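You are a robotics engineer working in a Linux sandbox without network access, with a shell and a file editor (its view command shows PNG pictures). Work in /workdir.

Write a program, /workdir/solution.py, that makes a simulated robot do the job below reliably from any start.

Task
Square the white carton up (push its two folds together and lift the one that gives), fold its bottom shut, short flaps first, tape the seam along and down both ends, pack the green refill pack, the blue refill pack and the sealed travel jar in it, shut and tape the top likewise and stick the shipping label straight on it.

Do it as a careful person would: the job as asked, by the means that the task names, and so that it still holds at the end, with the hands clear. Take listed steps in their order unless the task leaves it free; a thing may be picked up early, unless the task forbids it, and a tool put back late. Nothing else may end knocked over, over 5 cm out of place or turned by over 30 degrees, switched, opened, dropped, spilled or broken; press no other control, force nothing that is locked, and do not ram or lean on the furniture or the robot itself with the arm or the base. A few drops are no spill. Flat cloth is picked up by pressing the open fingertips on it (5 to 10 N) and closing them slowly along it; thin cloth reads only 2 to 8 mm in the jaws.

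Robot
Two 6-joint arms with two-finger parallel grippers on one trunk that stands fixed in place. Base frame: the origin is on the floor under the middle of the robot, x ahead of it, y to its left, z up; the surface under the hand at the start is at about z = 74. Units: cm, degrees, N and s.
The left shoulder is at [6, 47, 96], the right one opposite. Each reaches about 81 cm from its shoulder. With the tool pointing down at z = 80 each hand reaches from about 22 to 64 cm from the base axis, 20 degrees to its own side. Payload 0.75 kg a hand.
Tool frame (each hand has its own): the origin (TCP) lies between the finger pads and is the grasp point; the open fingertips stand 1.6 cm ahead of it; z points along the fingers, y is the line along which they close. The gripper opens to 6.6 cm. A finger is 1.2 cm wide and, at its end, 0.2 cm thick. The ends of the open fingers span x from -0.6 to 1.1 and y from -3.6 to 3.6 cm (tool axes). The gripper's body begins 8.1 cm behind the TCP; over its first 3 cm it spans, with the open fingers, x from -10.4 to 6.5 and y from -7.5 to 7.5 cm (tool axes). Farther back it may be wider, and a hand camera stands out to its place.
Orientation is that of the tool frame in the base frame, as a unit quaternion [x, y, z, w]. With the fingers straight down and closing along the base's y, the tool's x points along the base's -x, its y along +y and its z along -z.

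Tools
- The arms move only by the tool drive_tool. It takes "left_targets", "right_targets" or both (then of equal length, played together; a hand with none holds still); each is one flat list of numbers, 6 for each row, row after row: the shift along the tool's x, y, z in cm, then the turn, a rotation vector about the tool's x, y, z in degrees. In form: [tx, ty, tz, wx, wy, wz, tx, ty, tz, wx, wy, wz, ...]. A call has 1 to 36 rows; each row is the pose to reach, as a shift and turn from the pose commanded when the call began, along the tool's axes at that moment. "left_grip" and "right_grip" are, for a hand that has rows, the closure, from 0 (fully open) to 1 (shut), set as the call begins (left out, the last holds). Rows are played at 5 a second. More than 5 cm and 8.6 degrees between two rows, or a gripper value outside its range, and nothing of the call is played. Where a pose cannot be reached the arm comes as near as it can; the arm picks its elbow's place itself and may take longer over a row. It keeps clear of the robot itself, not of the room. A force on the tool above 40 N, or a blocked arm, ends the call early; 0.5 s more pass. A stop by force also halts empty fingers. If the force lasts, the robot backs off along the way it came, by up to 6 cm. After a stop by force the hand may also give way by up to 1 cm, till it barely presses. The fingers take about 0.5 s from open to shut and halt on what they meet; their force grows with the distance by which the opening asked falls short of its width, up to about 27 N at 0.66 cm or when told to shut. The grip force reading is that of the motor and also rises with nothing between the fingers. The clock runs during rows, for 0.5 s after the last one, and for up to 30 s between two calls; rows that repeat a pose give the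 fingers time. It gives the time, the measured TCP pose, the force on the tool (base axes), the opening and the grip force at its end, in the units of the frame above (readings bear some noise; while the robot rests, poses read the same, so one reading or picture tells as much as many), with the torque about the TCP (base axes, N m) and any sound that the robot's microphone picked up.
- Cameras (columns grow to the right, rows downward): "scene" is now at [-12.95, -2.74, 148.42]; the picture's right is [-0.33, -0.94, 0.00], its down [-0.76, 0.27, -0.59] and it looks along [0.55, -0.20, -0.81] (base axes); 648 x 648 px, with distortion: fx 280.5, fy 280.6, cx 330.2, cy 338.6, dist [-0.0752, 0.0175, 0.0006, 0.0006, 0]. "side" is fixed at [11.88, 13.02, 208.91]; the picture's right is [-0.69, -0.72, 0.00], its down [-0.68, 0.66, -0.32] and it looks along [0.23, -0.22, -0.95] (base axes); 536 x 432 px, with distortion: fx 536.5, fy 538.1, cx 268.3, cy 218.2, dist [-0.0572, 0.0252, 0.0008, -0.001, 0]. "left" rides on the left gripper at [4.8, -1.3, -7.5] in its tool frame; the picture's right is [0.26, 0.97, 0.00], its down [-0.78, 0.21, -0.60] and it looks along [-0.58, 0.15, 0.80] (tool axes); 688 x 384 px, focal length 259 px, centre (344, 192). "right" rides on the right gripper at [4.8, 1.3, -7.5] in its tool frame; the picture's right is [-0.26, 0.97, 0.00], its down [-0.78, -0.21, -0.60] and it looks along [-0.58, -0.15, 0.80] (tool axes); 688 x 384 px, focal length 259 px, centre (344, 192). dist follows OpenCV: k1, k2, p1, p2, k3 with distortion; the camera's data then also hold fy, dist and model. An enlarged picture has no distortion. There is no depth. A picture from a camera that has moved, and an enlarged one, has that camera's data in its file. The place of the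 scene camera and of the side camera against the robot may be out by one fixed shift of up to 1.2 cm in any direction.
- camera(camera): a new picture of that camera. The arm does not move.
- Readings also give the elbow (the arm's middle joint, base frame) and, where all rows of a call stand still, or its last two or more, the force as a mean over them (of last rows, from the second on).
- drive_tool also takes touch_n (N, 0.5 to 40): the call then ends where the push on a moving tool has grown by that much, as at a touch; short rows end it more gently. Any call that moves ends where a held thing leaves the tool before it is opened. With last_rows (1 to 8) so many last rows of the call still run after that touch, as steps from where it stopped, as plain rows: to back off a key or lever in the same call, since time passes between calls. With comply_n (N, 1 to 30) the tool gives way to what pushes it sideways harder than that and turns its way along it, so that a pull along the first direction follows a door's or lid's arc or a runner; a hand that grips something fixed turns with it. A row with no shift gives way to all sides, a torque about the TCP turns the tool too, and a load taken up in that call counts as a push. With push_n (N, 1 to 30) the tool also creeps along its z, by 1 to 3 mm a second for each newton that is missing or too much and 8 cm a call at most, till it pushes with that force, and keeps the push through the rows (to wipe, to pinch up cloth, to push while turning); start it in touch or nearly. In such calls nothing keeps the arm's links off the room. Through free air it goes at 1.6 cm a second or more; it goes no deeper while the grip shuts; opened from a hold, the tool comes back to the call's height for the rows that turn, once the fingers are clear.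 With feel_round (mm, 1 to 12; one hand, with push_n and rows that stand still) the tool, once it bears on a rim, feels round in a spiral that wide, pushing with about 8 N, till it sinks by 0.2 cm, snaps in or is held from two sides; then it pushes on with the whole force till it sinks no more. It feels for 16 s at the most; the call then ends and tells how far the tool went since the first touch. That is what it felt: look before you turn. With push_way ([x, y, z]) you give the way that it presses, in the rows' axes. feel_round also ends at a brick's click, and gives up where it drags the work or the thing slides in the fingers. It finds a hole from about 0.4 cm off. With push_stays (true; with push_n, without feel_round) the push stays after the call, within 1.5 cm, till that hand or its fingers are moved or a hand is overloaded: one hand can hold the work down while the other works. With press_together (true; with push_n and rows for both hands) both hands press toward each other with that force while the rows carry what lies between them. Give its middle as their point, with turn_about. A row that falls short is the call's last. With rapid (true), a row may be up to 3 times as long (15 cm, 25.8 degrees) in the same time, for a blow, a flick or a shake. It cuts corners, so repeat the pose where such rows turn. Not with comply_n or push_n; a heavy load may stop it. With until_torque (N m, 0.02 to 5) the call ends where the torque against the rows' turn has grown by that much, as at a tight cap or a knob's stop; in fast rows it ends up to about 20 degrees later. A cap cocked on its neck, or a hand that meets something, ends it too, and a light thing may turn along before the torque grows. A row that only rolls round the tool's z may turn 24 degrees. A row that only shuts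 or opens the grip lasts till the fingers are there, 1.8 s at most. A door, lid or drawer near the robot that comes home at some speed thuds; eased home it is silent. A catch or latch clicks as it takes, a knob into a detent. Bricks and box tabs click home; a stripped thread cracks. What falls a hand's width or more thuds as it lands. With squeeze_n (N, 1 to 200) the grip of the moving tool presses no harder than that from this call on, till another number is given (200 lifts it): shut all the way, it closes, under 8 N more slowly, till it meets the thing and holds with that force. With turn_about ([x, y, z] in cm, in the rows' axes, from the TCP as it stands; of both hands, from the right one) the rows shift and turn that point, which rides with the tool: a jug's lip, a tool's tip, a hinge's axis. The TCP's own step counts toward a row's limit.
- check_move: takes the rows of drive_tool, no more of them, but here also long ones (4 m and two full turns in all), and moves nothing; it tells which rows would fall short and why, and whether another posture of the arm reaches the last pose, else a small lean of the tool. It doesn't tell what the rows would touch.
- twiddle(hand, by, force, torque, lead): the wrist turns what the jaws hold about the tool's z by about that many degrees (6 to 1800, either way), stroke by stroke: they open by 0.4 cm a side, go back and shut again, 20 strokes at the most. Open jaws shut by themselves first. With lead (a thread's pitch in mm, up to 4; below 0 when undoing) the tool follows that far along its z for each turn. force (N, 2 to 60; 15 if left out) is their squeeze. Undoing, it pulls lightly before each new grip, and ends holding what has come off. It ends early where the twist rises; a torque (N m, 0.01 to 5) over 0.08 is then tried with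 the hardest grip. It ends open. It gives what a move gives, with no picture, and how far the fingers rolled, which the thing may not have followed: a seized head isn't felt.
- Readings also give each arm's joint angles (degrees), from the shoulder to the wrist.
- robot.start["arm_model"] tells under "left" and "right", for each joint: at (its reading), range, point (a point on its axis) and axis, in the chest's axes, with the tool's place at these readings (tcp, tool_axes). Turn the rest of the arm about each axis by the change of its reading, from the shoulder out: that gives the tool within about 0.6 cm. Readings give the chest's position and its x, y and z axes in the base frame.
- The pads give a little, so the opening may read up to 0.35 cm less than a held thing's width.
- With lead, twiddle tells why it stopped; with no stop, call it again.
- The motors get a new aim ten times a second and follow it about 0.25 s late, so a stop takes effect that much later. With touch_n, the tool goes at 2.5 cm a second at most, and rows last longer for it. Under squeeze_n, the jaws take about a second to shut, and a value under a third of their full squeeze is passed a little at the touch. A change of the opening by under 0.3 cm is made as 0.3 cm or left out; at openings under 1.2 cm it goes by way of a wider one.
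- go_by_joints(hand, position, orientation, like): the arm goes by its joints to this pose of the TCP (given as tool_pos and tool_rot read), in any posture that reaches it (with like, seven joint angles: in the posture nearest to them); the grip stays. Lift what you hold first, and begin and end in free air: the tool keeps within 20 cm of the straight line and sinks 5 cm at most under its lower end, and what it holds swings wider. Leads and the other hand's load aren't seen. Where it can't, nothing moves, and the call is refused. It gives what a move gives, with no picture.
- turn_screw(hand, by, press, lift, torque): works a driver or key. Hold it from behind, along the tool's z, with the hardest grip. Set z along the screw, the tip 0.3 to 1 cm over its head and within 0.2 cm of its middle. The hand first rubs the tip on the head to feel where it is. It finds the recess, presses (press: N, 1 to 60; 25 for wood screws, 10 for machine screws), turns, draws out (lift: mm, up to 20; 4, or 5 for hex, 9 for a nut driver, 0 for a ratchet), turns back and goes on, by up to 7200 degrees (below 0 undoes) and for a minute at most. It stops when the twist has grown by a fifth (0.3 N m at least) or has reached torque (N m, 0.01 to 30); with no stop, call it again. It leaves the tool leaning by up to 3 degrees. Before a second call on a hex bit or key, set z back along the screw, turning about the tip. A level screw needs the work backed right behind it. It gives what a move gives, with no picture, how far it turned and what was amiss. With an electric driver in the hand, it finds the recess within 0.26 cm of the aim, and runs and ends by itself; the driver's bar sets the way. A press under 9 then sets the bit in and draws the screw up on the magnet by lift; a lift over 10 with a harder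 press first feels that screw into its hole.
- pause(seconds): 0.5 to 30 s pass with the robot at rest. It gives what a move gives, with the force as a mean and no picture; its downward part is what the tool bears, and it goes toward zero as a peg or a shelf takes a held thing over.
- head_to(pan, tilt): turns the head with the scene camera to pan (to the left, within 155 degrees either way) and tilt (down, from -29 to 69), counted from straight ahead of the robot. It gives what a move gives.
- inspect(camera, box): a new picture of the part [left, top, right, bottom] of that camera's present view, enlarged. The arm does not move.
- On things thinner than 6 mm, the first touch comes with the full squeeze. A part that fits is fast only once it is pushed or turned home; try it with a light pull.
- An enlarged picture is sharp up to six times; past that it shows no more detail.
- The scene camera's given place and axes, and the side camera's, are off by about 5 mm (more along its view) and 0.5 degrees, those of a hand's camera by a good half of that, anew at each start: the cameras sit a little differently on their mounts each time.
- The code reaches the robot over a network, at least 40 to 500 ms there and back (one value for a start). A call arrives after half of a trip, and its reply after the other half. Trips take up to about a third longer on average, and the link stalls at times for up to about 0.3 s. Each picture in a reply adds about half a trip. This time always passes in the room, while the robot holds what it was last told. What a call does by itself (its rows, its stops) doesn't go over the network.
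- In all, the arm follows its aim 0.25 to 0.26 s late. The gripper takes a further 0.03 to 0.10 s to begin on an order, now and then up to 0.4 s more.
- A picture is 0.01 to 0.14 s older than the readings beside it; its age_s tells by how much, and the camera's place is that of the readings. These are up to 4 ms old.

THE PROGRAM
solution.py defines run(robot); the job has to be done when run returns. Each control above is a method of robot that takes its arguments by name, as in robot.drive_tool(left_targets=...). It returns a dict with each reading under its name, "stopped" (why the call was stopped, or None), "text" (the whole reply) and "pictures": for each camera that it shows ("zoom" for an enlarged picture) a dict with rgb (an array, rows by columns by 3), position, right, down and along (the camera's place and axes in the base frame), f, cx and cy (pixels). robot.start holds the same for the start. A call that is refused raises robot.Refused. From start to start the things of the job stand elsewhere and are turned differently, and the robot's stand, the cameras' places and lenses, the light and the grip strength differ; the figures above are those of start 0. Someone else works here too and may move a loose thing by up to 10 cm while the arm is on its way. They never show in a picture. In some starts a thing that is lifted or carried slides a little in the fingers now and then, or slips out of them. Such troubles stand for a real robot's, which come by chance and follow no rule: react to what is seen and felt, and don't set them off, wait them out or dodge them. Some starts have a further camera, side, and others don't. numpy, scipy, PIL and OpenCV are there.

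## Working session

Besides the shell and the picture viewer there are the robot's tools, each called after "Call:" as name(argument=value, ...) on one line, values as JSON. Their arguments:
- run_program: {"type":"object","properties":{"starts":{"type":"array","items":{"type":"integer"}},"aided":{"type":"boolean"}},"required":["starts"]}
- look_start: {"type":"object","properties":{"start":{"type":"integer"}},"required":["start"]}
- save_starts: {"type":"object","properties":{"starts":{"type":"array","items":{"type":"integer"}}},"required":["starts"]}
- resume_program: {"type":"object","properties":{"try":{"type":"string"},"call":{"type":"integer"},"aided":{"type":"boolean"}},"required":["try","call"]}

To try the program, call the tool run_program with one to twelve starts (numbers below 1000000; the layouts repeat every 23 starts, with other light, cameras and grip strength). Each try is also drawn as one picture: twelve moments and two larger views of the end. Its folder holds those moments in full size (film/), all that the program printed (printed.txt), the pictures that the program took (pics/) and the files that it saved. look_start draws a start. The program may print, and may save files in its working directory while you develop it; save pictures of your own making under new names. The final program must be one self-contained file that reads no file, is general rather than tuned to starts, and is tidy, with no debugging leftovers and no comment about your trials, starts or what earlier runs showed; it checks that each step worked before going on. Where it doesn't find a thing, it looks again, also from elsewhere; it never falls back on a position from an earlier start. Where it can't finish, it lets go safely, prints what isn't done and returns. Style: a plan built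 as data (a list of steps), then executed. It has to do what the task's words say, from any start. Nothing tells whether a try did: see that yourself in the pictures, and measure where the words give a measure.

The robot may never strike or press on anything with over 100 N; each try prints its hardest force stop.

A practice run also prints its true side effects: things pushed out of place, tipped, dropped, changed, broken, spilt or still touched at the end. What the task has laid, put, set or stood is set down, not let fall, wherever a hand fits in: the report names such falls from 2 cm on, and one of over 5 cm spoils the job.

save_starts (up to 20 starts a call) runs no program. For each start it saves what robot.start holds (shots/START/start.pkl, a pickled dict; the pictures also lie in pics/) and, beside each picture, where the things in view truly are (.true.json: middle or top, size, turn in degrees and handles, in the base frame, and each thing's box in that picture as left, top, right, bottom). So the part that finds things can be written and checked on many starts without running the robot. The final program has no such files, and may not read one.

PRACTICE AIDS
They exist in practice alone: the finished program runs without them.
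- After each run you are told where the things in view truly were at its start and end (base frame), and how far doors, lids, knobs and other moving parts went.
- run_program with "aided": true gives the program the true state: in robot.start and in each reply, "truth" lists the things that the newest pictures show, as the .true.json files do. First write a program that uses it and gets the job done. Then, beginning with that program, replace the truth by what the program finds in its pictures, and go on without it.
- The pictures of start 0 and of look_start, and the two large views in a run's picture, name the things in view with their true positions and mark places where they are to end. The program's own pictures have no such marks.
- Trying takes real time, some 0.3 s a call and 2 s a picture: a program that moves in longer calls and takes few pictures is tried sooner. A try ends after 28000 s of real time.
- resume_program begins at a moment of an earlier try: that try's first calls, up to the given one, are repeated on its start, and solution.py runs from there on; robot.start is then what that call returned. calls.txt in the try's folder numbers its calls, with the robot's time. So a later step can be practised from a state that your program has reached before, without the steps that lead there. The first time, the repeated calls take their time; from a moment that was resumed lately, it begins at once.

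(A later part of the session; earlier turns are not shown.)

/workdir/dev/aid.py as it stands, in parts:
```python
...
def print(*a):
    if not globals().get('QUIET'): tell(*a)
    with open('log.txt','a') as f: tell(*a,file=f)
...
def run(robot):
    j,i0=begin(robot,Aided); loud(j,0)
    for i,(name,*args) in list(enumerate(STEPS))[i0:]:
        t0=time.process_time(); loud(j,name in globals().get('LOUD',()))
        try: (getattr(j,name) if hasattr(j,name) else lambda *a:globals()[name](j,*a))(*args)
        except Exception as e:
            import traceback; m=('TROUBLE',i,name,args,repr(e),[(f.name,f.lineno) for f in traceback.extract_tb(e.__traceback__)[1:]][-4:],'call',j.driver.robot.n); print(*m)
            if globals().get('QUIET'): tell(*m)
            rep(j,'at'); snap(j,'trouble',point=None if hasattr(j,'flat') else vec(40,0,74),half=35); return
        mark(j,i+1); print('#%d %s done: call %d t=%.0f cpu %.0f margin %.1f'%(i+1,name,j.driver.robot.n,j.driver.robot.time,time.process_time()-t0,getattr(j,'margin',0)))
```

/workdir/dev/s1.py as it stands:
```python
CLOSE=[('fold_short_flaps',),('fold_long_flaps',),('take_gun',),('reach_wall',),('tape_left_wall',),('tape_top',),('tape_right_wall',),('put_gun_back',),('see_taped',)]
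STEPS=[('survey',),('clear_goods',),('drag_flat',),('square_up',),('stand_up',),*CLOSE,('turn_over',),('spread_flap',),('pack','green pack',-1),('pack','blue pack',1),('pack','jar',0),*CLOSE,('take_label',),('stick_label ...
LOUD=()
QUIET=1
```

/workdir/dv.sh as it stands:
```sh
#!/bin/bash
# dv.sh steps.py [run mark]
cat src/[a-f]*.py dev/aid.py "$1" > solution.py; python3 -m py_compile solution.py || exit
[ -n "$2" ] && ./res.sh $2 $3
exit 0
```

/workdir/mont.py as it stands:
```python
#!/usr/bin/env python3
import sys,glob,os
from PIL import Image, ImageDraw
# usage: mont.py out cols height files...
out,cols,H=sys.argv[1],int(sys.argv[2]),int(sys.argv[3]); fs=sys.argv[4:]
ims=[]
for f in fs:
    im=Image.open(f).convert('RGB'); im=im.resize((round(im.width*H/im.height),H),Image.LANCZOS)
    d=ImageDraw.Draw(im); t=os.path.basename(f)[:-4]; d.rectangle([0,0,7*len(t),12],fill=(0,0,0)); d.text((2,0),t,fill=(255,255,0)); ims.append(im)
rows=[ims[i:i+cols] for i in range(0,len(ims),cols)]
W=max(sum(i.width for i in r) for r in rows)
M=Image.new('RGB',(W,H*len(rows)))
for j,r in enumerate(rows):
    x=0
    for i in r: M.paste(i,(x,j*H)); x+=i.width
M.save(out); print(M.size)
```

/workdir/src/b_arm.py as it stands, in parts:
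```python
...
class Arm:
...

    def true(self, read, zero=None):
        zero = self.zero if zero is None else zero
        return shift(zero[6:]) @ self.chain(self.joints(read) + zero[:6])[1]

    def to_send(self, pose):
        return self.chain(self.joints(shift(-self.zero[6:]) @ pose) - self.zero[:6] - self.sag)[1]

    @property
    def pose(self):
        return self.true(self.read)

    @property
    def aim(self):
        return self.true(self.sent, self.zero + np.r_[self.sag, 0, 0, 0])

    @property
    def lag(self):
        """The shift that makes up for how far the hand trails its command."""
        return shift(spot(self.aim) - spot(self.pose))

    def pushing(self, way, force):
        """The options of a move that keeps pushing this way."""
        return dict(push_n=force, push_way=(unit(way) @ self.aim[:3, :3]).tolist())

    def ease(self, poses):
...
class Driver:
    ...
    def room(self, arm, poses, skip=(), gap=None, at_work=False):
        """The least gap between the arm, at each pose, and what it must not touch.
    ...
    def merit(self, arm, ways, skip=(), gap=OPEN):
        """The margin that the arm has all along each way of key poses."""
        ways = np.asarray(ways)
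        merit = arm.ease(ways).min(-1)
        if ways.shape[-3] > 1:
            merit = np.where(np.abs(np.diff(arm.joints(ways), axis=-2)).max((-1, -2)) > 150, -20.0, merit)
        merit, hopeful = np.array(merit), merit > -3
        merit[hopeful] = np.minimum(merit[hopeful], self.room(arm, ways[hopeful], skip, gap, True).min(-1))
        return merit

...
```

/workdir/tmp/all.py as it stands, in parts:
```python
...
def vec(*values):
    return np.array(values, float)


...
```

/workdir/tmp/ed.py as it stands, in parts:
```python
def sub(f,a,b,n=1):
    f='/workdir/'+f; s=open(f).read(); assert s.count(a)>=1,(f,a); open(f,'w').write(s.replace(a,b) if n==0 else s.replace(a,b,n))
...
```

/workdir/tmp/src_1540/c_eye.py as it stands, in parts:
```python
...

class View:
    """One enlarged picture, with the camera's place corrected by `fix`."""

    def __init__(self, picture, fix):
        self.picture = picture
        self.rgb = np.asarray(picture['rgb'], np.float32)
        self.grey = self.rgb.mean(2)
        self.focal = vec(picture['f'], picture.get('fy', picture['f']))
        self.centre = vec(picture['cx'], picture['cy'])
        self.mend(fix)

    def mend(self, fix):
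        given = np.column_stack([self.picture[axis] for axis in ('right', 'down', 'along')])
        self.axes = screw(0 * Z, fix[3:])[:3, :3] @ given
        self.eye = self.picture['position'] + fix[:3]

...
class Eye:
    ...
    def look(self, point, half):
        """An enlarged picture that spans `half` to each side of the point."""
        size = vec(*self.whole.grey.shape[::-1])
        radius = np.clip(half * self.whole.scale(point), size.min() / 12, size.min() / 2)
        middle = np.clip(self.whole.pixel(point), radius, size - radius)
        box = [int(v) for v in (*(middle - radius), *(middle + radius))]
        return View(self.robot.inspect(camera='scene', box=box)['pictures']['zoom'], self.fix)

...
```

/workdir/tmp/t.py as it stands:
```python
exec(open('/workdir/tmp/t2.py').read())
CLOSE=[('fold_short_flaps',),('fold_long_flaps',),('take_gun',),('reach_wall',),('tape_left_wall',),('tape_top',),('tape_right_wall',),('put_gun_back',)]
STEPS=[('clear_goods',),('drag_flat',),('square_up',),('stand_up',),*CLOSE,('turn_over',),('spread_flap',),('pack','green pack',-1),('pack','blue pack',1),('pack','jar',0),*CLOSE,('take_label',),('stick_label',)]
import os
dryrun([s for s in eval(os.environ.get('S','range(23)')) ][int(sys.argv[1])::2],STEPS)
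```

```bash
cd /workdir; cat tmp/ed.py; cp -r src tmp/src_1610; python3 - <<'P'
exec(open('tmp/ed.py').read())
sub('src/c_eye.py','''class View:
    """One enlarged picture, with the camera's place corrected by `fix`."""

    def __init__(self, picture, fix):
        self.picture = picture
        self.rgb = np.asarray(picture['rgb'], np.float32)
        self.grey = self.rgb.mean(2)
        self.focal''','''class View:
    """One enlarged picture, with the camera's place corrected by `fix`."""

    def __init__(self, picture, fix):
        self.picture = picture
        self.focal''')
sub('src/c_eye.py','''    def mend(self, fix):
        given =''','''    @property
    def rgb(self):
        return np.asarray(self.picture['rgb'], np.float32)

    @property
    def grey(self):
        return self.rgb.mean(2)

    def mend(self, fix):
        given =''')
sub('src/c_eye.py','''        size = vec(*self.whole.grey.shape[::-1])''','''        size = vec(*np.shape(self.whole.picture['rgb'])[1::-1])''')
sub('src/b_arm.py','''        merit, hopeful = np.array(merit), merit > -3
        merit[hopeful] = np.minimum(merit[hopeful], self.room(arm, ways[hopeful], skip, gap, True).min(-1))
        return merit''','''        hopeful = np.argwhere(merit > -3)
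        for part in np.array_split(hopeful, 1 + len(hopeful) // 500):
            part = tuple(part.T)
            merit[part] = np.minimum(merit[part], self.room(arm, ways[part], skip, gap, True).min(-1))
        return merit''')
P
cat >> tmp/t.py <<'E'
import resource; print('99 rss',resource.getrusage(resource.RUSAGE_SELF).ru_maxrss//1024)
E
S="[0,1]" ./dry.sh tmp/t.py 300
```

```text
def sub(f,a,b,n=1):
    f='/workdir/'+f; s=open(f).read(); assert s.count(a)>=1,(f,a); open(f,'w').write(s.replace(a,b) if n==0 else s.replace(a,b,n))
def cut(f,a,b,new):
    f='/workdir/'+f; s=open(f).read(); i=s.index(a); k=s.index(b,i+1) if b else len(s); open(f,'w').write(s[:i]+new+s[k:])
 0 e25 drag_ m0.8 stand m0.8 fold_ m0.8 turn_ m1.5 fold_ m1.1 take_ m2.4 t916 cpu27
 1 e25 drag_ m1.3 stand m0.8 fold_ m0.8 turn_ m1.4 fold_ m1.1 take_ m2.5 t904 cpu27
99 rss 172
99 rss 173
```

```bash
cd /workdir; python3 - <<'P'
exec(open('tmp/ed.py').read())
sub('dev/aid.py',"cpu %.0f margin %.1f'%(i+1,name,j.driver.robot.n,j.driver.robot.time,time.process_time()-t0,getattr(j,'margin',0)))","cpu %.0f margin %.1f rss %d'%(i+1,name,j.driver.robot.n,j.driver.robot.time,time.process_time()-t0,getattr(j,'margin',0),__import__('resource').getrusage(0).ru_maxrss//1024))")
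P
rm -rf runs/0[0-9][0-9]_* runs/1[01][0-9]_*/pics 2>/dev/null; ls runs | head -3; ./dv.sh dev/s1.py
```

```text
100_start12
101_start12
102_start12
```

Call:
run_program(starts=[1058,1059,1060,1061,1062,1063,1064,1065,1066,1067], aided=true)

```text
start 1058: the program ran to its end; ended at 544 s after 240 calls; force stops 0; side effects: order gun is still touched; picture: runs/132_start1058/film.png
truly, at the start (base frame, cm): white carton middle [47.8, -23.3, 74.2], turned -80.0 degrees; refill pack middle [31.2, 4.2, 76.0], turned -88.0 degrees; white carton inside top [42.4, -24.3, 81.8], turned -80.0 degrees; refill pack middle [40.9, 2.7, 76.0], turned 113.0 degrees; sealed travel jar middle [41.4, 14.2, 79.1], turned -78.0 degrees; shipping label middle [55.4, 3.3, 81.5], turned -67.0 degrees; white carton left bottom flap middle [37.8, -21.5, 74.8], turned to 0.0 degrees (shut 90.0, open 0.0); white carton front bottom flap middle [38.0, -25.1, 74.2], turned to 0.0 degrees (shut 90.0, open 0.0); white carton left wall middle [47.1, -19.9, 74.8], turned to 2.0 degrees (shut 90.0, open 0.0); white carton back bottom flap middle [40.7, -39.8, 75.1], turned to 0.0 degrees (shut 90.0, open 0.0); white carton left top flap middle [56.5, -18.2, 74.8], turned to 0.0 degrees (shut 90.0, open 0.0); white carton back wall middle [50.4, -38.1, 75.1], turned to 178.0 degrees (shut 90.0, open 0.0); white carton front top flap middle [57.5, -21.6, 74.2], turned to 0.0 degrees (shut 90.0, open 0.0); white carton back top flap middle [60.1, -36.3, 75.1], turned to 0.0 degrees (shut 90.0, open 0.0); label feeder middle [57.8, 4.3, 77.7], turned -67.0 degrees
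truly, at the end (base frame, cm): white carton middle [23.6, -13.5, 87.2], turned -89.0 degrees; refill pack middle [47.6, 38.2, 76.0], turned -1.0 degrees; white carton inside top [31.1, -13.3, 92.9], turned -89.0 degrees; refill pack middle [32.7, 37.9, 76.0], turned 0.0 degrees; sealed travel jar middle [59.8, 38.1, 79.1], turned -78.0 degrees; shipping label middle [55.4, 3.3, 81.5], turned -67.0 degrees; blue tape gun middle [31.8, -26.5, 109.2], turned 78.0 degrees; white carton front bottom flap middle [27.2, -13.4, 93.5], turned to 88.2 degrees (shut 90.0, open 0.0); white carton right bottom flap middle [31.4, -20.9, 91.9], turned to 108.1 degrees (shut 90.0, open 0.0); white carton left bottom flap middle [30.9, -5.9, 92.2], turned to 104.2 degrees (shut 90.0, open 0.0); white carton back bottom flap middle [35.0, -13.4, 93.5], turned to 91.4 degrees (shut 90.0, open 0.0); white carton front top flap middle [23.9, -13.5, 77.3], turned to -0.3 degrees (shut 90.0, open 0.0); white carton right wall middle [31.6, -24.6, 87.4], turned to 89.5 degrees (shut 90.0, open 0.0); white carton left wall middle [31.0, -2.2, 87.4], turned to 89.5 degrees (shut 90.0, open 0.0); white carton back wall middle [39.0, -13.3, 87.6], turned to 90.5 degrees (shut 90.0, open 0.0); white carton right top flap middle [31.8, -24.4, 77.9], turned to 3.0 degrees (shut 90.0, open 0.0)
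truly, parts that move: white carton left bottom flap turns from 90 (shut) to 0 (open) degrees: 0 at the start, 0 to 172 on the way, 104.2 at the end; white carton front bottom flap turns from 90 (shut) to 0 (open) degrees: 0 at the start, 0 to 88.4 on the way, 88.2 at the end; white carton left wall turns from 90 (shut) to 0 (open) degrees: 2 at the start, 2 to 135 on the way, 89.5 at the end; white carton back bottom flap turns from 90 (shut) to 0 (open) degrees: 0 at the start, -7.7 to 91.4 on the way, 91.4 at the end; white carton left top flap turns from 90 (shut) to 0 (open) degrees: 0 at the start, 0 to 4.8 on the way, 0.1 at the end; white carton back wall turns from 90 (shut) to 0 (open) degrees: 178 at the start, 45 to 178 on the way, 90.5 at the end; white carton front top flap turns from 90 (shut) to 0 (open) degrees: 0 at the start, -0.3 to 1.3 on the way, -0.3 at the end; white carton back top flap turns from 90 (shut) to 0 (open) degrees: 0 at the start, -0.9 to 1.3 on the way, -0.7 at the end
TROUBLE 11 tape_right_wall [] Trouble('the taped carton is not to be seen') [('tape_right_wall', 1718), ('_st', 2093), ('see_taped', 1125), ('find', 923)] call 239

start 1059: the program ran to its end; ended at 510 s after 240 calls; force stops 0; side effects: order gun is still touched; picture: runs/132_start1059/film.png
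truly, at the start (base frame, cm): white carton middle [45.0, -17.5, 74.2], turned -90.0 degrees; refill pack middle [32.4, 14.5, 76.0], turned -110.0 degrees; white carton inside top [39.5, -17.5, 81.8], turned -90.0 degrees; refill pack middle [44.6, 3.4, 76.0], turned 100.0 degrees; sealed travel jar middle [43.1, 25.8, 79.1], turned 75.0 degrees; shipping label middle [55.0, 9.0, 81.5], turned -90.0 degrees; white carton left bottom flap middle [35.5, -14.0, 74.8], turned to 0.0 degrees (shut 90.0, open 0.0); white carton front bottom flap middle [35.1, -17.5, 74.2], turned to 0.0 degrees (shut 90.0, open 0.0); white carton left wall middle [45.0, -14.0, 74.8], turned to 2.0 degrees (shut 90.0, open 0.0); white carton back bottom flap middle [35.1, -32.5, 75.1], turned to 0.0 degrees (shut 90.0, open 0.0); white carton left top flap middle [54.5, -14.0, 74.8], turned to 0.0 degrees (shut 90.0, open 0.0); white carton back wall middle [45.0, -32.5, 75.1], turned to 178.0 degrees (shut 90.0, open 0.0); white carton front top flap middle [54.9, -17.5, 74.2], turned to 0.0 degrees (shut 90.0, open 0.0); white carton back top flap middle [54.9, -32.5, 75.1], turned to 0.0 degrees (shut 90.0, open 0.0); label feeder middle [57.6, 9.0, 77.7], turned -90.0 degrees
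truly, at the end (base frame, cm): white carton middle [23.3, -12.8, 87.4], turned -91.0 degrees; refill pack middle [47.3, 37.8, 76.0], turned 0.0 degrees; white carton inside top [30.9, -13.0, 93.0], turned -91.0 degrees; refill pack middle [31.0, 30.0, 76.0], turned 1.0 degrees; sealed travel jar middle [59.8, 38.1, 79.1], turned 76.0 degrees; shipping label middle [55.0, 9.0, 81.5], turned -90.0 degrees; blue tape gun middle [31.7, -26.2, 109.2], turned 82.0 degrees; white carton front bottom flap middle [27.1, -12.9, 93.6], turned to 88.5 degrees (shut 90.0, open 0.0); white carton right bottom flap middle [30.8, -20.6, 92.0], turned to 108.0 degrees (shut 90.0, open 0.0); white carton left bottom flap middle [31.1, -5.6, 92.4], turned to 103.0 degrees (shut 90.0, open 0.0); white carton back bottom flap middle [34.8, -13.2, 93.6], turned to 91.3 degrees (shut 90.0, open 0.0); white carton right wall middle [30.8, -24.2, 87.5], turned to 89.3 degrees (shut 90.0, open 0.0); white carton front top flap middle [24.4, -12.8, 77.7], turned to 14.4 degrees (shut 90.0, open 0.0); white carton left wall middle [31.3, -1.8, 87.5], turned to 89.3 degrees (shut 90.0, open 0.0); white carton back wall middle [38.7, -13.3, 87.6], turned to 90.7 degrees (shut 90.0, open 0.0); white carton right top flap middle [30.9, -24.2, 78.0], turned to -0.0 degrees (shut 90.0, open 0.0)
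truly, parts that move: white carton left bottom flap turns from 90 (shut) to 0 (open) degrees: 0 at the start, 0 to 172 on the way, 103 at the end; white carton front bottom flap turns from 90 (shut) to 0 (open) degrees: 0 at the start, 0 to 90.9 on the way, 88.5 at the end; white carton left wall turns from 90 (shut) to 0 (open) degrees: 2 at the start, 2 to 135 on the way, 89.3 at the end; white carton back bottom flap turns from 90 (shut) to 0 (open) degrees: 0 at the start, -7.9 to 91.3 on the way, 91.3 at the end; white carton left top flap turns from 90 (shut) to 0 (open) degrees: 0 at the start, 0 to 0 on the way, 0 at the end; white carton back wall turns from 90 (shut) to 0 (open) degrees: 178 at the start, 45 to 178 on the way, 90.7 at the end; white carton front top flap turns from 90 (shut) to 0 (open) degrees: 0 at the start, 0 to 15.5 on the way, 14.4 at the end; white carton back top flap turns from 90 (shut) to 0 (open) degrees: 0 at the start, -3.8 to 0.7 on the way, -1.2 at the end
TROUBLE 11 tape_right_wall [] Trouble('the taped carton is not to be seen') [('tape_right_wall', 1718), ('_st', 2093), ('see_taped', 1125), ('find', 923)] call 239

start 1060: the program ran to its end; ended at 1268 s after 565 calls; force stops 5, the hardest at 40 N; side effects: none; picture: runs/132_start1060/film.png
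truly, at the start (base frame, cm): white carton middle [40.0, -17.5, 74.2], turned -90.0 degrees; refill pack middle [27.5, 5.0, 76.0], turned -86.0 degrees; white carton inside top [34.5, -17.5, 81.8], turned -90.0 degrees; refill pack middle [39.4, 0.4, 76.0], turned -115.0 degrees; sealed travel jar middle [32.7, 24.2, 79.1], turned 90.0 degrees; shipping label middle [50.0, 9.0, 81.5], turned -90.0 degrees; white carton left wall middle [40.0, -14.0, 74.8], turned to 2.0 degrees (shut 90.0, open 0.0); white carton left bottom flap middle [30.5, -14.0, 74.8], turned to 0.0 degrees (shut 90.0, open 0.0); white carton front bottom flap middle [30.1, -17.5, 74.2], turned to 0.0 degrees (shut 90.0, open 0.0); white carton back wall middle [40.0, -32.5, 75.1], turned to 178.0 degrees (shut 90.0, open 0.0); white carton left top flap middle [49.5, -14.0, 74.8], turned to 0.0 degrees (shut 90.0, open 0.0); white carton front top flap middle [49.9, -17.5, 74.2], turned to 0.0 degrees (shut 90.0, open 0.0); white carton back bottom flap middle [30.1, -32.5, 75.1], turned to 0.0 degrees (shut 90.0, open 0.0); label feeder middle [52.6, 9.0, 77.7], turned -90.0 degrees; white carton back top flap middle [49.9, -32.5, 75.1], turned to 0.0 degrees (shut 90.0, open 0.0); leaflet middle [74.9, -25.0, 87.3], turned -90.0 degrees
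truly, at the end (base frame, cm): white carton middle [43.0, -16.5, 80.2], turned -109.0 degrees; refill pack middle [38.2, -8.1, 76.7], turned -23.0 degrees; white carton inside top [35.8, -14.0, 74.8], turned -109.0 degrees; refill pack middle [34.3, -21.0, 76.7], turned 166.0 degrees; sealed travel jar middle [37.7, -15.1, 79.5], turned 68.0 degrees; shipping label middle [50.0, 9.0, 81.5], turned -90.0 degrees; blue tape gun middle [41.6, -58.8, 76.9], turned 14.0 degrees
truly, parts that move: white carton left wall turns from 90 (shut) to 0 (open) degrees: 2 at the start, 2 to 135 on the way, 88.2 at the end; white carton left bottom flap turns from 90 (shut) to 0 (open) degrees: 0 at the start, 0 to 168.8 on the way, 89.7 at the end; white carton front bottom flap turns from 90 (shut) to 0 (open) degrees: 0 at the start, -1.5 to 90.8 on the way, 90 at the end; white carton back wall turns from 90 (shut) to 0 (open) degrees: 178 at the start, 45 to 178 on the way, 91.8 at the end; white carton left top flap turns from 90 (shut) to 0 (open) degrees: 0 at the start, -0.7 to 161.6 on the way, 97 at the end; white carton front top flap turns from 90 (shut) to 0 (open) degrees: 0 at the start, -88.4 to 90.8 on the way, 90.5 at the end; white carton back bottom flap turns from 90 (shut) to 0 (open) degrees: 0 at the start, -8.7 to 90.9 on the way, 90 at the end; white carton back top flap turns from 90 (shut) to 0 (open) degrees: 0 at the start, -3.2 to 90.7 on the way, 90.6 at the end
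TROUBLE 28 take_label [] Trouble('the label could not be taken') [('take_label', 1915)] call 564

start 1061: the program ran to its end; ended at 541 s after 259 calls; force stops 1, the hardest at 40 N; side effects: order gun is still touched; picture: runs/132_start1061/film.png
truly, at the start (base frame, cm): white carton middle [35.8, -19.6, 74.2], turned -62.0 degrees; refill pack middle [25.8, 7.2, 76.0], turned -91.0 degrees; white carton inside top [30.9, -22.2, 81.8], turned -62.0 degrees; refill pack middle [38.8, 6.8, 76.0], turned -30.0 degrees; sealed travel jar middle [35.7, 29.3, 79.1], turned -63.0 degrees; shipping label middle [51.6, 11.4, 81.5], turned -92.0 degrees; white carton back wall middle [42.8, -32.9, 75.1], turned to 178.0 degrees (shut 90.0, open 0.0); white carton back top flap middle [51.5, -28.2, 75.1], turned to 0.0 degrees (shut 90.0, open 0.0); white carton back bottom flap middle [34.1, -37.5, 75.1], turned to 0.0 degrees (shut 90.0, open 0.0); white carton left wall middle [34.1, -16.5, 74.8], turned to 2.0 degrees (shut 90.0, open 0.0); white carton front top flap middle [44.5, -15.0, 74.2], turned to 0.0 degrees (shut 90.0, open 0.0); white carton front bottom flap middle [27.0, -24.3, 74.2], turned to 0.0 degrees (shut 90.0, open 0.0); white carton left top flap middle [42.5, -12.1, 74.8], turned to 0.0 degrees (shut 90.0, open 0.0); white carton left bottom flap middle [25.7, -21.0, 74.8], turned to 0.0 degrees (shut 90.0, open 0.0); blue tape gun middle [42.5, -53.3, 76.9], turned 17.0 degrees; label feeder middle [54.2, 11.3, 77.7], turned -92.0 degrees
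truly, at the end (base frame, cm): white carton middle [19.0, -14.1, 87.4], turned -88.0 degrees; refill pack middle [47.9, 37.8, 76.0], turned 0.0 degrees; white carton inside top [26.6, -13.9, 93.0], turned -88.0 degrees; refill pack middle [33.5, 37.8, 76.0], turned 0.0 degrees; sealed travel jar middle [60.5, 38.1, 79.1], turned -62.0 degrees; shipping label middle [51.6, 11.4, 81.5], turned -92.0 degrees; white carton front bottom flap middle [22.7, -14.1, 94.0], turned to 83.8 degrees (shut 90.0, open 0.0); blue tape gun middle [28.6, -27.0, 109.2], turned 86.0 degrees; white carton right bottom flap middle [26.9, -21.6, 91.8], turned to 111.4 degrees (shut 90.0, open 0.0); white carton left bottom flap middle [26.2, -6.5, 92.4], turned to 104.5 degrees (shut 90.0, open 0.0); white carton back bottom flap middle [30.4, -13.9, 93.6], turned to 91.4 degrees (shut 90.0, open 0.0); white carton right wall middle [27.2, -25.1, 87.4], turned to 89.2 degrees (shut 90.0, open 0.0); white carton left wall middle [26.2, -2.7, 87.7], turned to 89.2 degrees (shut 90.0, open 0.0); white carton front top flap middle [20.4, -14.0, 77.7], turned to 17.4 degrees (shut 90.0, open 0.0); white carton back wall middle [34.4, -13.7, 87.7], turned to 90.8 degrees (shut 90.0, open 0.0); white carton right top flap middle [27.3, -25.0, 78.0], turned to -0.0 degrees (shut 90.0, open 0.0)
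truly, parts that move: white carton back wall turns from 90 (shut) to 0 (open) degrees: 178 at the start, 45 to 178 on the way, 90.8 at the end; white carton back top flap turns from 90 (shut) to 0 (open) degrees: 0 at the start, -2.8 to 6.1 on the way, -1.2 at the end; white carton back bottom flap turns from 90 (shut) to 0 (open) degrees: 0 at the start, -12.5 to 91.5 on the way, 91.4 at the end; white carton left wall turns from 90 (shut) to 0 (open) degrees: 2 at the start, 2 to 135 on the way, 89.2 at the end; white carton front top flap turns from 90 (shut) to 0 (open) degrees: 0 at the start, 0 to 17.4 on the way, 17.4 at the end; white carton front bottom flap turns from 90 (shut) to 0 (open) degrees: 0 at the start, 0 to 88 on the way, 83.8 at the end; white carton left top flap turns from 90 (shut) to 0 (open) degrees: 0 at the start, 0 to 0 on the way, 0 at the end; white carton left bottom flap turns from 90 (shut) to 0 (open) degrees: 0 at the start, 0 to 169.1 on the way, 104.5 at the end
TROUBLE 11 tape_right_wall [] Trouble('the taped carton is not to be seen') [('tape_right_wall', 1718), ('_st', 2093), ('see_taped', 1125), ('find', 923)] call 258

start 1062: the program ran to its end; ended at 651 s after 264 calls; force stops 0; side effects: order gun is still touched; picture: runs/132_start1062/film.png
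truly, at the start (base frame, cm): white carton middle [41.8, -15.1, 74.2], turned -83.0 degrees; refill pack middle [27.1, 10.4, 76.0], turned -79.0 degrees; white carton inside top [36.3, -15.9, 81.8], turned -83.0 degrees; refill pack middle [36.3, 15.5, 76.0], turned 77.0 degrees; sealed travel jar middle [42.0, 28.5, 79.1], turned 160.0 degrees; shipping label middle [46.7, 13.5, 81.5], turned -83.0 degrees; white carton left bottom flap middle [31.9, -12.9, 74.8], turned to 0.0 degrees (shut 90.0, open 0.0); white carton front bottom flap middle [32.0, -16.4, 74.2], turned to 0.0 degrees (shut 90.0, open 0.0); white carton left wall middle [41.3, -11.7, 74.8], turned to 2.0 degrees (shut 90.0, open 0.0); white carton back bottom flap middle [33.9, -31.3, 75.1], turned to 0.0 degrees (shut 90.0, open 0.0); white carton back wall middle [43.7, -30.0, 75.1], turned to 178.0 degrees (shut 90.0, open 0.0); white carton left top flap middle [50.7, -10.4, 74.8], turned to 0.0 degrees (shut 90.0, open 0.0); white carton front top flap middle [51.6, -13.9, 74.2], turned to 0.0 degrees (shut 90.0, open 0.0); white carton back top flap middle [53.5, -28.7, 75.1], turned to 0.0 degrees (shut 90.0, open 0.0); label feeder middle [49.3, 13.8, 77.7], turned -83.0 degrees; leaflet middle [69.8, -19.6, 87.3], turned -87.0 degrees
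truly, at the end (base frame, cm): white carton middle [20.5, -12.6, 87.6], turned -90.0 degrees; refill pack middle [34.3, 38.0, 76.0], turned 0.0 degrees; white carton inside top [28.1, -12.7, 93.1], turned -90.0 degrees; refill pack middle [49.6, 38.3, 76.0], turned -1.0 degrees; sealed travel jar middle [60.0, 38.1, 79.1], turned 160.0 degrees; shipping label middle [46.7, 13.5, 81.5], turned -83.0 degrees; blue tape gun middle [28.4, -26.2, 109.2], turned 77.0 degrees; white carton front bottom flap middle [24.3, -12.7, 94.0], turned to 84.5 degrees (shut 90.0, open 0.0); white carton right bottom flap middle [28.3, -20.6, 92.0], turned to 110.1 degrees (shut 90.0, open 0.0); white carton left bottom flap middle [28.0, -5.6, 92.6], turned to 101.2 degrees (shut 90.0, open 0.0); white carton back bottom flap middle [32.0, -13.3, 93.6], turned to 90.9 degrees (shut 90.0, open 0.0); white carton right wall middle [28.1, -24.2, 87.6], turned to 87.4 degrees (shut 90.0, open 0.0); white carton front top flap middle [21.0, -12.6, 77.7], turned to 7.2 degrees (shut 90.0, open 0.0); white carton left wall middle [28.2, -1.8, 87.6], turned to 87.4 degrees (shut 90.0, open 0.0); white carton back wall middle [35.8, -13.3, 87.6], turned to 92.6 degrees (shut 90.0, open 0.0); white carton right top flap middle [28.1, -24.2, 78.1], turned to -0.0 degrees (shut 90.0, open 0.0)
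truly, parts that move: white carton left bottom flap turns from 90 (shut) to 0 (open) degrees: 0 at the start, -1.4 to 169.6 on the way, 101.2 at the end; white carton front bottom flap turns from 90 (shut) to 0 (open) degrees: 0 at the start, -0.1 to 90.6 on the way, 84.5 at the end; white carton left wall turns from 90 (shut) to 0 (open) degrees: 2 at the start, 2 to 135 on the way, 87.4 at the end; white carton back bottom flap turns from 90 (shut) to 0 (open) degrees: 0 at the start, -7.9 to 90.9 on the way, 90.9 at the end; white carton back wall turns from 90 (shut) to 0 (open) degrees: 178 at the start, 45 to 178 on the way, 92.6 at the end; white carton left top flap turns from 90 (shut) to 0 (open) degrees: 0 at the start, 0 to 0 on the way, 0 at the end; white carton front top flap turns from 90 (shut) to 0 (open) degrees: 0 at the start, -0.4 to 8.4 on the way, 7.2 at the end; white carton back top flap turns from 90 (shut) to 0 (open) degrees: 0 at the start, -2.8 to 1.5 on the way, 0 at the end
TROUBLE 11 tape_right_wall [] Trouble('the taped carton is not to be seen') [('tape_right_wall', 1718), ('_st', 2093), ('see_taped', 1125), ('find', 923)] call 263

start 1063: the program ran to its end; ended at 1259 s after 544 calls; force stops 0; side effects: none; picture: runs/132_start1063/film.png
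truly, at the start (base frame, cm): white carton middle [34.3, -11.2, 74.2], turned -75.0 degrees; refill pack middle [30.2, 9.3, 76.0], turned 61.0 degrees; white carton inside top [29.0, -12.6, 81.8], turned -75.0 degrees; refill pack middle [44.9, 11.0, 76.0], turned 69.0 degrees; sealed travel jar middle [34.4, 22.8, 79.1], turned 20.0 degrees; shipping label middle [58.3, 9.5, 81.5], turned -66.0 degrees; white carton left wall middle [33.5, -7.8, 74.8], turned to 2.0 degrees (shut 90.0, open 0.0); white carton left bottom flap middle [24.3, -10.2, 74.8], turned to 0.0 degrees (shut 90.0, open 0.0); white carton front bottom flap middle [24.8, -13.7, 74.2], turned to 0.0 degrees (shut 90.0, open 0.0); white carton left top flap middle [42.6, -5.5, 74.8], turned to 0.0 degrees (shut 90.0, open 0.0); white carton back wall middle [38.1, -25.7, 75.1], turned to 178.0 degrees (shut 90.0, open 0.0); white carton back bottom flap middle [28.5, -28.2, 75.1], turned to 0.0 degrees (shut 90.0, open 0.0); white carton front top flap middle [43.9, -8.8, 74.2], turned to 0.0 degrees (shut 90.0, open 0.0); white carton back top flap middle [47.7, -23.3, 75.1], turned to 0.0 degrees (shut 90.0, open 0.0); label feeder middle [60.6, 10.5, 77.7], turned -66.0 degrees
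truly, at the end (base frame, cm): white carton middle [36.0, 52.5, 80.2], turned -87.0 degrees; refill pack middle [26.9, 56.5, 76.7], turned 13.0 degrees; white carton inside top [28.3, 52.1, 74.8], turned -87.0 degrees; refill pack middle [27.6, 43.6, 76.7], turned 4.0 degrees; sealed travel jar middle [28.2, 51.1, 79.5], turned 48.0 degrees; shipping label middle [31.5, 52.0, 86.5], turned -177.0 degrees; white carton back top flap middle [24.5, 51.6, 86.3], turned to 90.5 degrees (shut 90.0, open 0.0); white carton front top flap middle [32.2, 52.3, 86.3], turned to 90.7 degrees (shut 90.0, open 0.0); white carton right top flap middle [28.6, 44.6, 85.6], turned to 94.1 degrees (shut 90.0, open 0.0); white carton left top flap middle [28.0, 59.4, 85.4], turned to 97.9 degrees (shut 90.0, open 0.0); white carton back wall middle [20.7, 51.4, 80.2], turned to 91.2 degrees (shut 90.0, open 0.0); white carton left wall middle [27.8, 63.1, 80.2], turned to 88.8 degrees (shut 90.0, open 0.0); white carton right wall middle [28.9, 40.8, 80.2], turned to 88.8 degrees (shut 90.0, open 0.0); white carton back bottom flap middle [24.5, 51.6, 74.2], turned to 90.0 degrees (shut 90.0, open 0.0); white carton left bottom flap middle [28.0, 59.3, 74.5], turned to 89.7 degrees (shut 90.0, open 0.0); white carton right bottom flap middle [28.6, 44.6, 74.5], turned to 89.7 degrees (shut 90.0, open 0.0)
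truly, parts that move: white carton left wall turns from 90 (shut) to 0 (open) degrees: 2 at the start, 2 to 135 on the way, 88.8 at the end; white carton left bottom flap turns from 90 (shut) to 0 (open) degrees: 0 at the start, 0 to 172 on the way, 89.7 at the end; white carton front bottom flap turns from 90 (shut) to 0 (open) degrees: 0 at the start, -0.4 to 90.9 on the way, 90 at the end; white carton left top flap turns from 90 (shut) to 0 (open) degrees: 0 at the start, -1.5 to 160.9 on the way, 97.9 at the end; white carton back wall turns from 90 (shut) to 0 (open) degrees: 178 at the start, 45 to 178 on the way, 91.2 at the end; white carton back bottom flap turns from 90 (shut) to 0 (open) degrees: 0 at the start, -3.4 to 91.1 on the way, 90 at the end; white carton front top flap turns from 90 (shut) to 0 (open) degrees: 0 at the start, -81.3 to 91 on the way, 90.7 at the end; white carton back top flap turns from 90 (shut) to 0 (open) degrees: 0 at the start, -4.1 to 90.8 on the way, 90.5 at the end
TROUBLE 29 stick_label [] Trouble('the taped carton is not to be seen') [('stick_label', 1951), ('_st', 2093), ('see_taped', 1125), ('find', 923)] call 543

start 1064: the program ran to its end; ended at 650 s after 294 calls; force stops 2, the hardest at 40 N; side effects: order gun is still touched; picture: runs/132_start1064/film.png
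truly, at the start (base frame, cm): white carton middle [53.6, -18.5, 74.2], turned -92.0 degrees; refill pack middle [32.7, -15.0, 76.0], turned -104.0 degrees; white carton inside top [48.2, -18.2, 81.8], turned -92.0 degrees; refill pack middle [31.2, -0.3, 76.0], turned -91.0 degrees; sealed travel jar middle [32.5, 17.5, 79.1], turned 90.0 degrees; shipping label middle [52.8, 2.6, 81.5], turned -59.0 degrees; label feeder middle [55.0, 3.9, 77.7], turned -59.0 degrees; white carton left bottom flap middle [44.3, -14.5, 74.8], turned to 0.0 degrees (shut 90.0, open 0.0); white carton front bottom flap middle [43.7, -18.0, 74.2], turned to 0.0 degrees (shut 90.0, open 0.0); white carton back bottom flap middle [43.1, -33.0, 75.1], turned to 0.0 degrees (shut 90.0, open 0.0); white carton left wall middle [53.8, -14.9, 74.8], turned to 2.0 degrees (shut 90.0, open 0.0); white carton back wall middle [53.0, -33.4, 75.1], turned to 178.0 degrees (shut 90.0, open 0.0)
truly, at the end (base frame, cm): white carton middle [22.5, -16.1, 87.0], turned -83.0 degrees; refill pack middle [36.2, 27.8, 76.0], turned 180.0 degrees; white carton inside top [29.8, -15.2, 92.8], turned -83.0 degrees; refill pack middle [48.4, 33.9, 76.0], turned 0.0 degrees; sealed travel jar middle [60.0, 34.1, 79.1], turned 90.0 degrees; shipping label middle [52.8, 2.6, 81.5], turned -59.0 degrees; white carton front bottom flap middle [26.0, -15.7, 93.6], turned to 84.4 degrees (shut 90.0, open 0.0); blue tape gun middle [31.4, -26.4, 108.8], turned 80.0 degrees; white carton left bottom flap middle [28.9, -7.7, 91.7], turned to 110.8 degrees (shut 90.0, open 0.0); white carton right bottom flap middle [30.9, -23.0, 91.2], turned to 116.9 degrees (shut 90.0, open 0.0); white carton back bottom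 flap middle [33.7, -14.9, 93.5], turned to 91.9 degrees (shut 90.0, open 0.0); white carton left wall middle [28.7, -4.1, 87.4], turned to 89.4 degrees (shut 90.0, open 0.0); white carton front top flap middle [22.9, -16.0, 77.1], turned to -1.0 degrees (shut 90.0, open 0.0); white carton right wall middle [31.6, -26.3, 87.3], turned to 89.4 degrees (shut 90.0, open 0.0); white carton back wall middle [37.7, -14.3, 87.7], turned to 90.6 degrees (shut 90.0, open 0.0); white carton left top flap middle [29.1, -3.8, 78.0], turned to -2.4 degrees (shut 90.0, open 0.0)
truly, parts that move: white carton left bottom flap turns from 90 (shut) to 0 (open) degrees: 0 at the start, 0 to 168.5 on the way, 110.8 at the end; white carton front bottom flap turns from 90 (shut) to 0 (open) degrees: 0 at the start, 0 to 89.2 on the way, 84.4 at the end; white carton back bottom flap turns from 90 (shut) to 0 (open) degrees: 0 at the start, -8.2 to 92 on the way, 91.9 at the end; white carton left wall turns from 90 (shut) to 0 (open) degrees: 2 at the start, 2 to 135 on the way, 89.4 at the end; white carton back wall turns from 90 (shut) to 0 (open) degrees: 178 at the start, 45 to 178 on the way, 90.6 at the end; white carton left top flap turns from 90 (shut) to 0 (open) degrees: 0 at the start, -5.6 to 4.3 on the way, -2.4 at the end; white carton front top flap turns from 90 (shut) to 0 (open) degrees: 0 at the start, -4.4 to 3.9 on the way, -1 at the end; white carton right bottom flap turns from 90 (shut) to 0 (open) degrees: -0 at the start, -0 to 172 on the way, 116.9 at the end
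TROUBLE 11 tape_right_wall [] Trouble('the taped carton is not to be seen') [('tape_right_wall', 1718), ('_st', 2093), ('see_taped', 1125), ('find', 923)] call 293

start 1065: the program ran to its end; ended at 707 s after 324 calls; force stops 1, the hardest at 48 N; side effects: none; picture: runs/132_start1065/film.png
truly, at the start (base frame, cm): white carton middle [42.5, -16.9, 74.2], turned -96.0 degrees; refill pack middle [26.9, 6.0, 76.0], turned -102.0 degrees; white carton inside top [37.1, -16.4, 81.8], turned -96.0 degrees; refill pack middle [37.2, 5.2, 76.0], turned -70.0 degrees; sealed travel jar middle [33.4, 33.1, 79.1], turned -39.0 degrees; shipping label middle [47.2, 9.1, 81.5], turned -84.0 degrees; label feeder middle [49.8, 9.4, 77.7], turned -84.0 degrees; white carton left bottom flap middle [33.4, -12.5, 74.8], turned to 0.0 degrees (shut 90.0, open 0.0); white carton front bottom flap middle [32.6, -16.0, 74.2], turned to 0.0 degrees (shut 90.0, open 0.0); white carton back bottom flap middle [31.2, -30.9, 75.1], turned to 0.0 degrees (shut 90.0, open 0.0); white carton left wall middle [42.8, -13.4, 74.8], turned to 2.0 degrees (shut 90.0, open 0.0); white carton back wall middle [41.0, -31.8, 75.1], turned to 178.0 degrees (shut 90.0, open 0.0); white carton left top flap middle [52.3, -14.3, 74.8], turned to 0.0 degrees (shut 90.0, open 0.0); white carton front top flap middle [52.3, -17.9, 74.2], turned to 0.0 degrees (shut 90.0, open 0.0); white carton back top flap middle [50.9, -32.8, 75.1], turned to 0.0 degrees (shut 90.0, open 0.0)
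truly, at the end (base frame, cm): white carton middle [39.2, 2.1, 87.6], turned -90.0 degrees; refill pack middle [50.7, 37.9, 76.0], turned -1.0 degrees; white carton inside top [35.8, 2.1, 78.8], turned -90.0 degrees; refill pack middle [29.3, 38.0, 76.0], turned 179.0 degrees; sealed travel jar middle [60.3, 37.8, 79.1], turned -39.0 degrees; shipping label middle [47.2, 9.1, 81.5], turned -84.0 degrees; blue tape gun middle [42.4, -55.9, 76.9], turned 7.0 degrees; white carton left top flap middle [27.5, 13.1, 91.3], turned to 0.0 degrees (shut 90.0, open 0.0)
truly, parts that move: white carton left bottom flap turns from 90 (shut) to 0 (open) degrees: 0 at the start, -0.5 to 169.3 on the way, 102.4 at the end; white carton front bottom flap turns from 90 (shut) to 0 (open) degrees: 0 at the start, 0 to 91 on the way, 90.9 at the end; white carton back bottom flap turns from 90 (shut) to 0 (open) degrees: 0 at the start, -9.4 to 91.3 on the way, 90.6 at the end; white carton left wall turns from 90 (shut) to 0 (open) degrees: 2 at the start, 2 to 135 on the way, 89.1 at the end; white carton back wall turns from 90 (shut) to 0 (open) degrees: 178 at the start, 45 to 178 on the way, 90.9 at the end; white carton left top flap turns from 90 (shut) to 0 (open) degrees: 0 at the start, 0 to 0 on the way, 0 at the end; white carton front top flap turns from 90 (shut) to 0 (open) degrees: 0 at the start, -1.7 to 6.7 on the way, -0.4 at the end; white carton back top flap turns from 90 (shut) to 0 (open) degrees: 0 at the start, -3.8 to 4.8 on the way, 1.2 at the end
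TROUBLE 14 turn_over [] Trouble('the carton is not to be seen') [('turn_over', 1793), ('see_standing', 2053), ('see_standing', 1117)] call 323

start 1066: the program ran to its end; ended at 368 s after 165 calls; force stops 0; side effects: none; picture: runs/132_start1066/film.png
truly, at the start (base frame, cm): white carton middle [49.0, -15.4, 74.2], turned -83.0 degrees; refill pack middle [28.0, 1.1, 76.0], turned -72.0 degrees; white carton inside top [43.6, -16.0, 81.8], turned -83.0 degrees; refill pack middle [37.4, 7.6, 76.0], turned -89.0 degrees; sealed travel jar middle [37.5, 25.2, 79.1], turned -176.0 degrees; shipping label middle [47.3, 14.7, 81.5], turned -108.0 degrees; white carton left bottom flap middle [39.2, -13.0, 74.8], turned to 0.0 degrees (shut 90.0, open 0.0); white carton front bottom flap middle [39.2, -16.6, 74.2], turned to 0.0 degrees (shut 90.0, open 0.0); white carton left wall middle [48.6, -11.9, 74.8], turned to 2.0 degrees (shut 90.0, open 0.0); label feeder middle [49.8, 13.9, 77.7], turned -108.0 degrees; white carton back bottom flap middle [41.0, -31.5, 75.1], turned to 0.0 degrees (shut 90.0, open 0.0); white carton back wall middle [50.8, -30.3, 75.1], turned to 178.0 degrees (shut 90.0, open 0.0); white carton left top flap middle [58.0, -10.8, 74.8], turned to 0.0 degrees (shut 90.0, open 0.0); white carton front top flap middle [58.8, -14.2, 74.2], turned to 0.0 degrees (shut 90.0, open 0.0); white carton back top flap middle [60.6, -29.1, 75.1], turned to 0.0 degrees (shut 90.0, open 0.0)
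truly, at the end (base frame, cm): white carton middle [47.5, -8.7, 89.0], turned -107.0 degrees; refill pack middle [33.8, 37.4, 76.0], turned 0.0 degrees; white carton inside top [52.7, -10.3, 81.3], turned -107.0 degrees; refill pack middle [48.2, 37.5, 76.0], turned -1.0 degrees; sealed travel jar middle [60.3, 37.4, 79.1], turned -176.0 degrees; shipping label middle [47.3, 14.7, 81.5], turned -108.0 degrees; white carton front top flap middle [38.0, -5.8, 89.0], turned to 0.1 degrees (shut 90.0, open 0.0); white carton left top flap middle [41.1, 2.7, 81.5], turned to 1.2 degrees (shut 90.0, open 0.0); white carton right top flap middle [34.5, -18.5, 81.6], turned to 0.0 degrees (shut 90.0, open 0.0); white carton right wall middle [43.5, -21.4, 81.6], turned to 74.1 degrees (shut 90.0, open 0.0); white carton left wall middle [50.2, 0.0, 81.5], turned to 74.1 degrees (shut 90.0, open 0.0); white carton right bottom flap middle [52.6, -24.2, 81.6], turned to -0.8 degrees (shut 90.0, open 0.0); label feeder middle [49.8, 13.9, 77.7], turned -108.0 degrees; white carton back top flap middle [36.8, -9.7, 74.2], turned to 0.9 degrees (shut 90.0, open 0.0); white carton front bottom flap middle [56.9, -11.7, 89.0], turned to -0.3 degrees (shut 90.0, open 0.0); white carton left bottom flap middle [59.3, -2.8, 81.5], turned to -0.0 degrees (shut 90.0, open 0.0)
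truly, parts that move: white carton left bottom flap turns from 90 (shut) to 0 (open) degrees: 0 at the start, 0 to 0 on the way, -0 at the end; white carton front bottom flap turns from 90 (shut) to 0 (open) degrees: 0 at the start, -1 to 0.2 on the way, -0.3 at the end; white carton left wall turns from 90 (shut) to 0 (open) degrees: 2 at the start, 2 to 135 on the way, 74.1 at the end; white carton back bottom flap turns from 90 (shut) to 0 (open) degrees: 0 at the start, -8.2 to 12.8 on the way, 0.9 at the end; white carton back wall turns from 90 (shut) to 0 (open) degrees: 178 at the start, 45 to 178 on the way, 103.8 at the end; white carton left top flap turns from 90 (shut) to 0 (open) degrees: 0 at the start, 0 to 1.3 on the way, 1.2 at the end; white carton front top flap turns from 90 (shut) to 0 (open) degrees: 0 at the start, -0.1 to 0.2 on the way, 0.1 at the end; white carton back top flap turns from 90 (shut) to 0 (open) degrees: 0 at the start, 0 to 3 on the way, 0.9 at the end
TROUBLE 5 fold_short_flaps [] Trouble('the carton is not to be seen') [('fold_short_flaps', 1569), ('see_standing', 2053), ('see_standing', 1117)] call 164

start 1067: the program ran to its end; ended at 1057 s after 440 calls; force stops 0; side effects: order box front top is still touched; order box back top is still touched; picture: runs/132_start1067/film.png
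truly, at the start (base frame, cm): white carton middle [38.2, -26.2, 74.2], turned -88.0 degrees; refill pack middle [28.3, 16.8, 76.0], turned 0.0 degrees; white carton inside top [32.8, -26.4, 81.8], turned -88.0 degrees; refill pack middle [27.9, -0.2, 76.0], turned -112.0 degrees; sealed travel jar middle [54.3, -9.1, 79.1], turned -112.0 degrees; shipping label middle [53.4, 5.5, 81.5], turned -98.0 degrees; white carton left wall middle [38.1, -22.7, 74.8], turned to 2.0 degrees (shut 90.0, open 0.0); white carton left top flap middle [47.6, -22.4, 74.8], turned to 0.0 degrees (shut 90.0, open 0.0); white carton front top flap middle [48.1, -25.9, 74.2], turned to 0.0 degrees (shut 90.0, open 0.0); white carton left bottom flap middle [28.6, -23.0, 74.8], turned to 0.0 degrees (shut 90.0, open 0.0); white carton back wall middle [38.7, -41.2, 75.1], turned to 178.0 degrees (shut 90.0, open 0.0); white carton front bottom flap middle [28.3, -26.5, 74.2], turned to 0.0 degrees (shut 90.0, open 0.0); white carton back top flap middle [48.6, -40.9, 75.1], turned to 0.0 degrees (shut 90.0, open 0.0); white carton back bottom flap middle [28.8, -41.5, 75.1], turned to 0.0 degrees (shut 90.0, open 0.0); label feeder middle [55.9, 5.2, 77.7], turned -98.0 degrees; blue tape gun middle [44.7, -63.5, 76.9], turned 24.0 degrees
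truly, at the end (base frame, cm): white carton middle [39.8, -18.0, 80.2], turned -109.0 degrees; refill pack middle [35.8, -9.6, 76.7], turned -18.0 degrees; white carton inside top [32.5, -15.5, 74.8], turned -109.0 degrees; refill pack middle [31.4, -23.4, 76.7], turned -16.0 degrees; sealed travel jar middle [35.3, -16.8, 79.5], turned -131.0 degrees; shipping label middle [53.4, 5.5, 81.5], turned -98.0 degrees; white carton right top flap middle [29.9, -22.8, 85.4], turned to 97.6 degrees (shut 90.0, open 0.0); white carton front top flap middle [36.2, -16.8, 86.3], turned to 90.5 degrees (shut 90.0, open 0.0); white carton back top flap middle [28.7, -14.9, 86.4], turned to 88.2 degrees (shut 90.0, open 0.0); white carton right wall middle [28.8, -26.4, 80.2], turned to 87.5 degrees (shut 90.0, open 0.0); white carton left top flap middle [35.0, -8.9, 85.3], turned to 98.6 degrees (shut 90.0, open 0.0); white carton back wall middle [25.1, -13.6, 80.2], turned to 92.5 degrees (shut 90.0, open 0.0); white carton right bottom flap middle [29.9, -22.8, 74.5], turned to 89.7 degrees (shut 90.0, open 0.0); white carton front bottom flap middle [36.2, -16.8, 74.2], turned to 90.0 degrees (shut 90.0, open 0.0); white carton back bottom flap middle [28.7, -14.9, 74.2], turned to 90.0 degrees (shut 90.0, open 0.0); white carton left wall middle [36.1, -5.3, 80.2], turned to 87.5 degrees (shut 90.0, open 0.0)
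truly, parts that move: white carton left wall turns from 90 (shut) to 0 (open) degrees: 2 at the start, 2 to 135 on the way, 87.5 at the end; white carton left top flap turns from 90 (shut) to 0 (open) degrees: 0 at the start, 0 to 161.2 on the way, 98.6 at the end; white carton front top flap turns from 90 (shut) to 0 (open) degrees: 0 at the start, -81.5 to 90.5 on the way, 90.5 at the end; white carton left bottom flap turns from 90 (shut) to 0 (open) degrees: 0 at the start, 0 to 172 on the way, 89.7 at the end; white carton back wall turns from 90 (shut) to 0 (open) degrees: 178 at the start, 45 to 178 on the way, 92.5 at the end; white carton front bottom flap turns from 90 (shut) to 0 (open) degrees: 0 at the start, 0 to 90.7 on the way, 90 at the end; white carton back top flap turns from 90 (shut) to 0 (open) degrees: 0 at the start, -3.5 to 90.5 on the way, 88.2 at the end; white carton back bottom flap turns from 90 (shut) to 0 (open) degrees: 0 at the start, -7.3 to 90.8 on the way, 90 at the end
TROUBLE 20 fold_long_flaps [] Trouble('the long flaps are not shut') [('fold_long_flaps', 1619)] call 439
```

```bash
cd /workdir; grep -h '^#' runs/132_start1063/log.txt | awk '{printf "%s %s cpu%s rss%s | ", $1,$2,$8,$12}'; echo; for s in 1058 1059 1061 1062 1064; do grep -h 'taped' runs/132_start$s/log.txt | head -1| cut -c1-150; done; python3 mont.py tmp/m.png 3 420 $(for s in 1058 1059 1061 1062 1064; do ls runs/132_start$s/v*_taped.png | head -1; done) $(ls runs/132_start1063/v*_taped.png | head -1)
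```

```text
#1 survey cpu31 rss363 | #2 clear_goods cpu7 rss363 | #3 drag_flat cpu6 rss363 | #4 square_up cpu4 rss365 | #5 stand_up cpu5 rss365 | #6 fold_short_flaps cpu6 rss365 | #7 fold_long_flaps cpu4 rss365 | #8 take_gun cpu2 rss365 | #9 reach_wall cpu2 rss365 | #10 tape_left_wall cpu2 rss365 | #11 tape_top cpu2 rss365 | #12 tape_right_wall cpu4 rss365 | #13 put_gun_back cpu2 rss365 | #14 see_taped cpu1 rss365 | #15 turn_over cpu6 rss377 | #16 spread_flap cpu3 rss377 | #17 pack cpu3 rss377 | #18 pack cpu3 rss377 | #19 pack cpu3 rss377 | #20 fold_short_flaps cpu5 rss377 | #21 fold_long_flaps cpu6 rss377 | #22 take_gun cpu2 rss377 | #23 reach_wall cpu2 rss377 | #24 tape_left_wall cpu5 rss377 | #25 tape_top cpu2 rss377 | #26 tape_right_wall cpu4 rss377 | #27 put_gun_back cpu2 rss377 | #28 see_taped cpu1 rss377 | #29 take_label cpu15 rss377 | 
   v27 taped (32.0 -13.0 93.7 y-91) q 0.14 ##...................  || box [ 0.4 -0.9 -0.3] y2 t2 bbf=91 fbf=88
   v27 taped (32.8 -12.9 93.7 y-93) q 0.12 ##...................  || box [ 0.3 -1.9 -0.2] y2 t1 bbf=91 fbf=88
   v30 taped (29.1 -13.4 93.7 y-90) q 0.12 .....................  || box [ 0.6 -2.5 -0.1] y2 t1 bbf=91 fbf=83
   v30 taped (29.3 -12.9 93.7 y-93) q 0.10 .....................  || box [ 0.1 -1.1 -0. ] y3 t0 bbf=90 fbf=84
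   v36 taped (31.4 -13.2 93.7 y-90) q 0.03 .....................  || box [ 2.1 -1.6 -0.3] y8 t3 bbf=91 fbf=84
(1260, 840)
```

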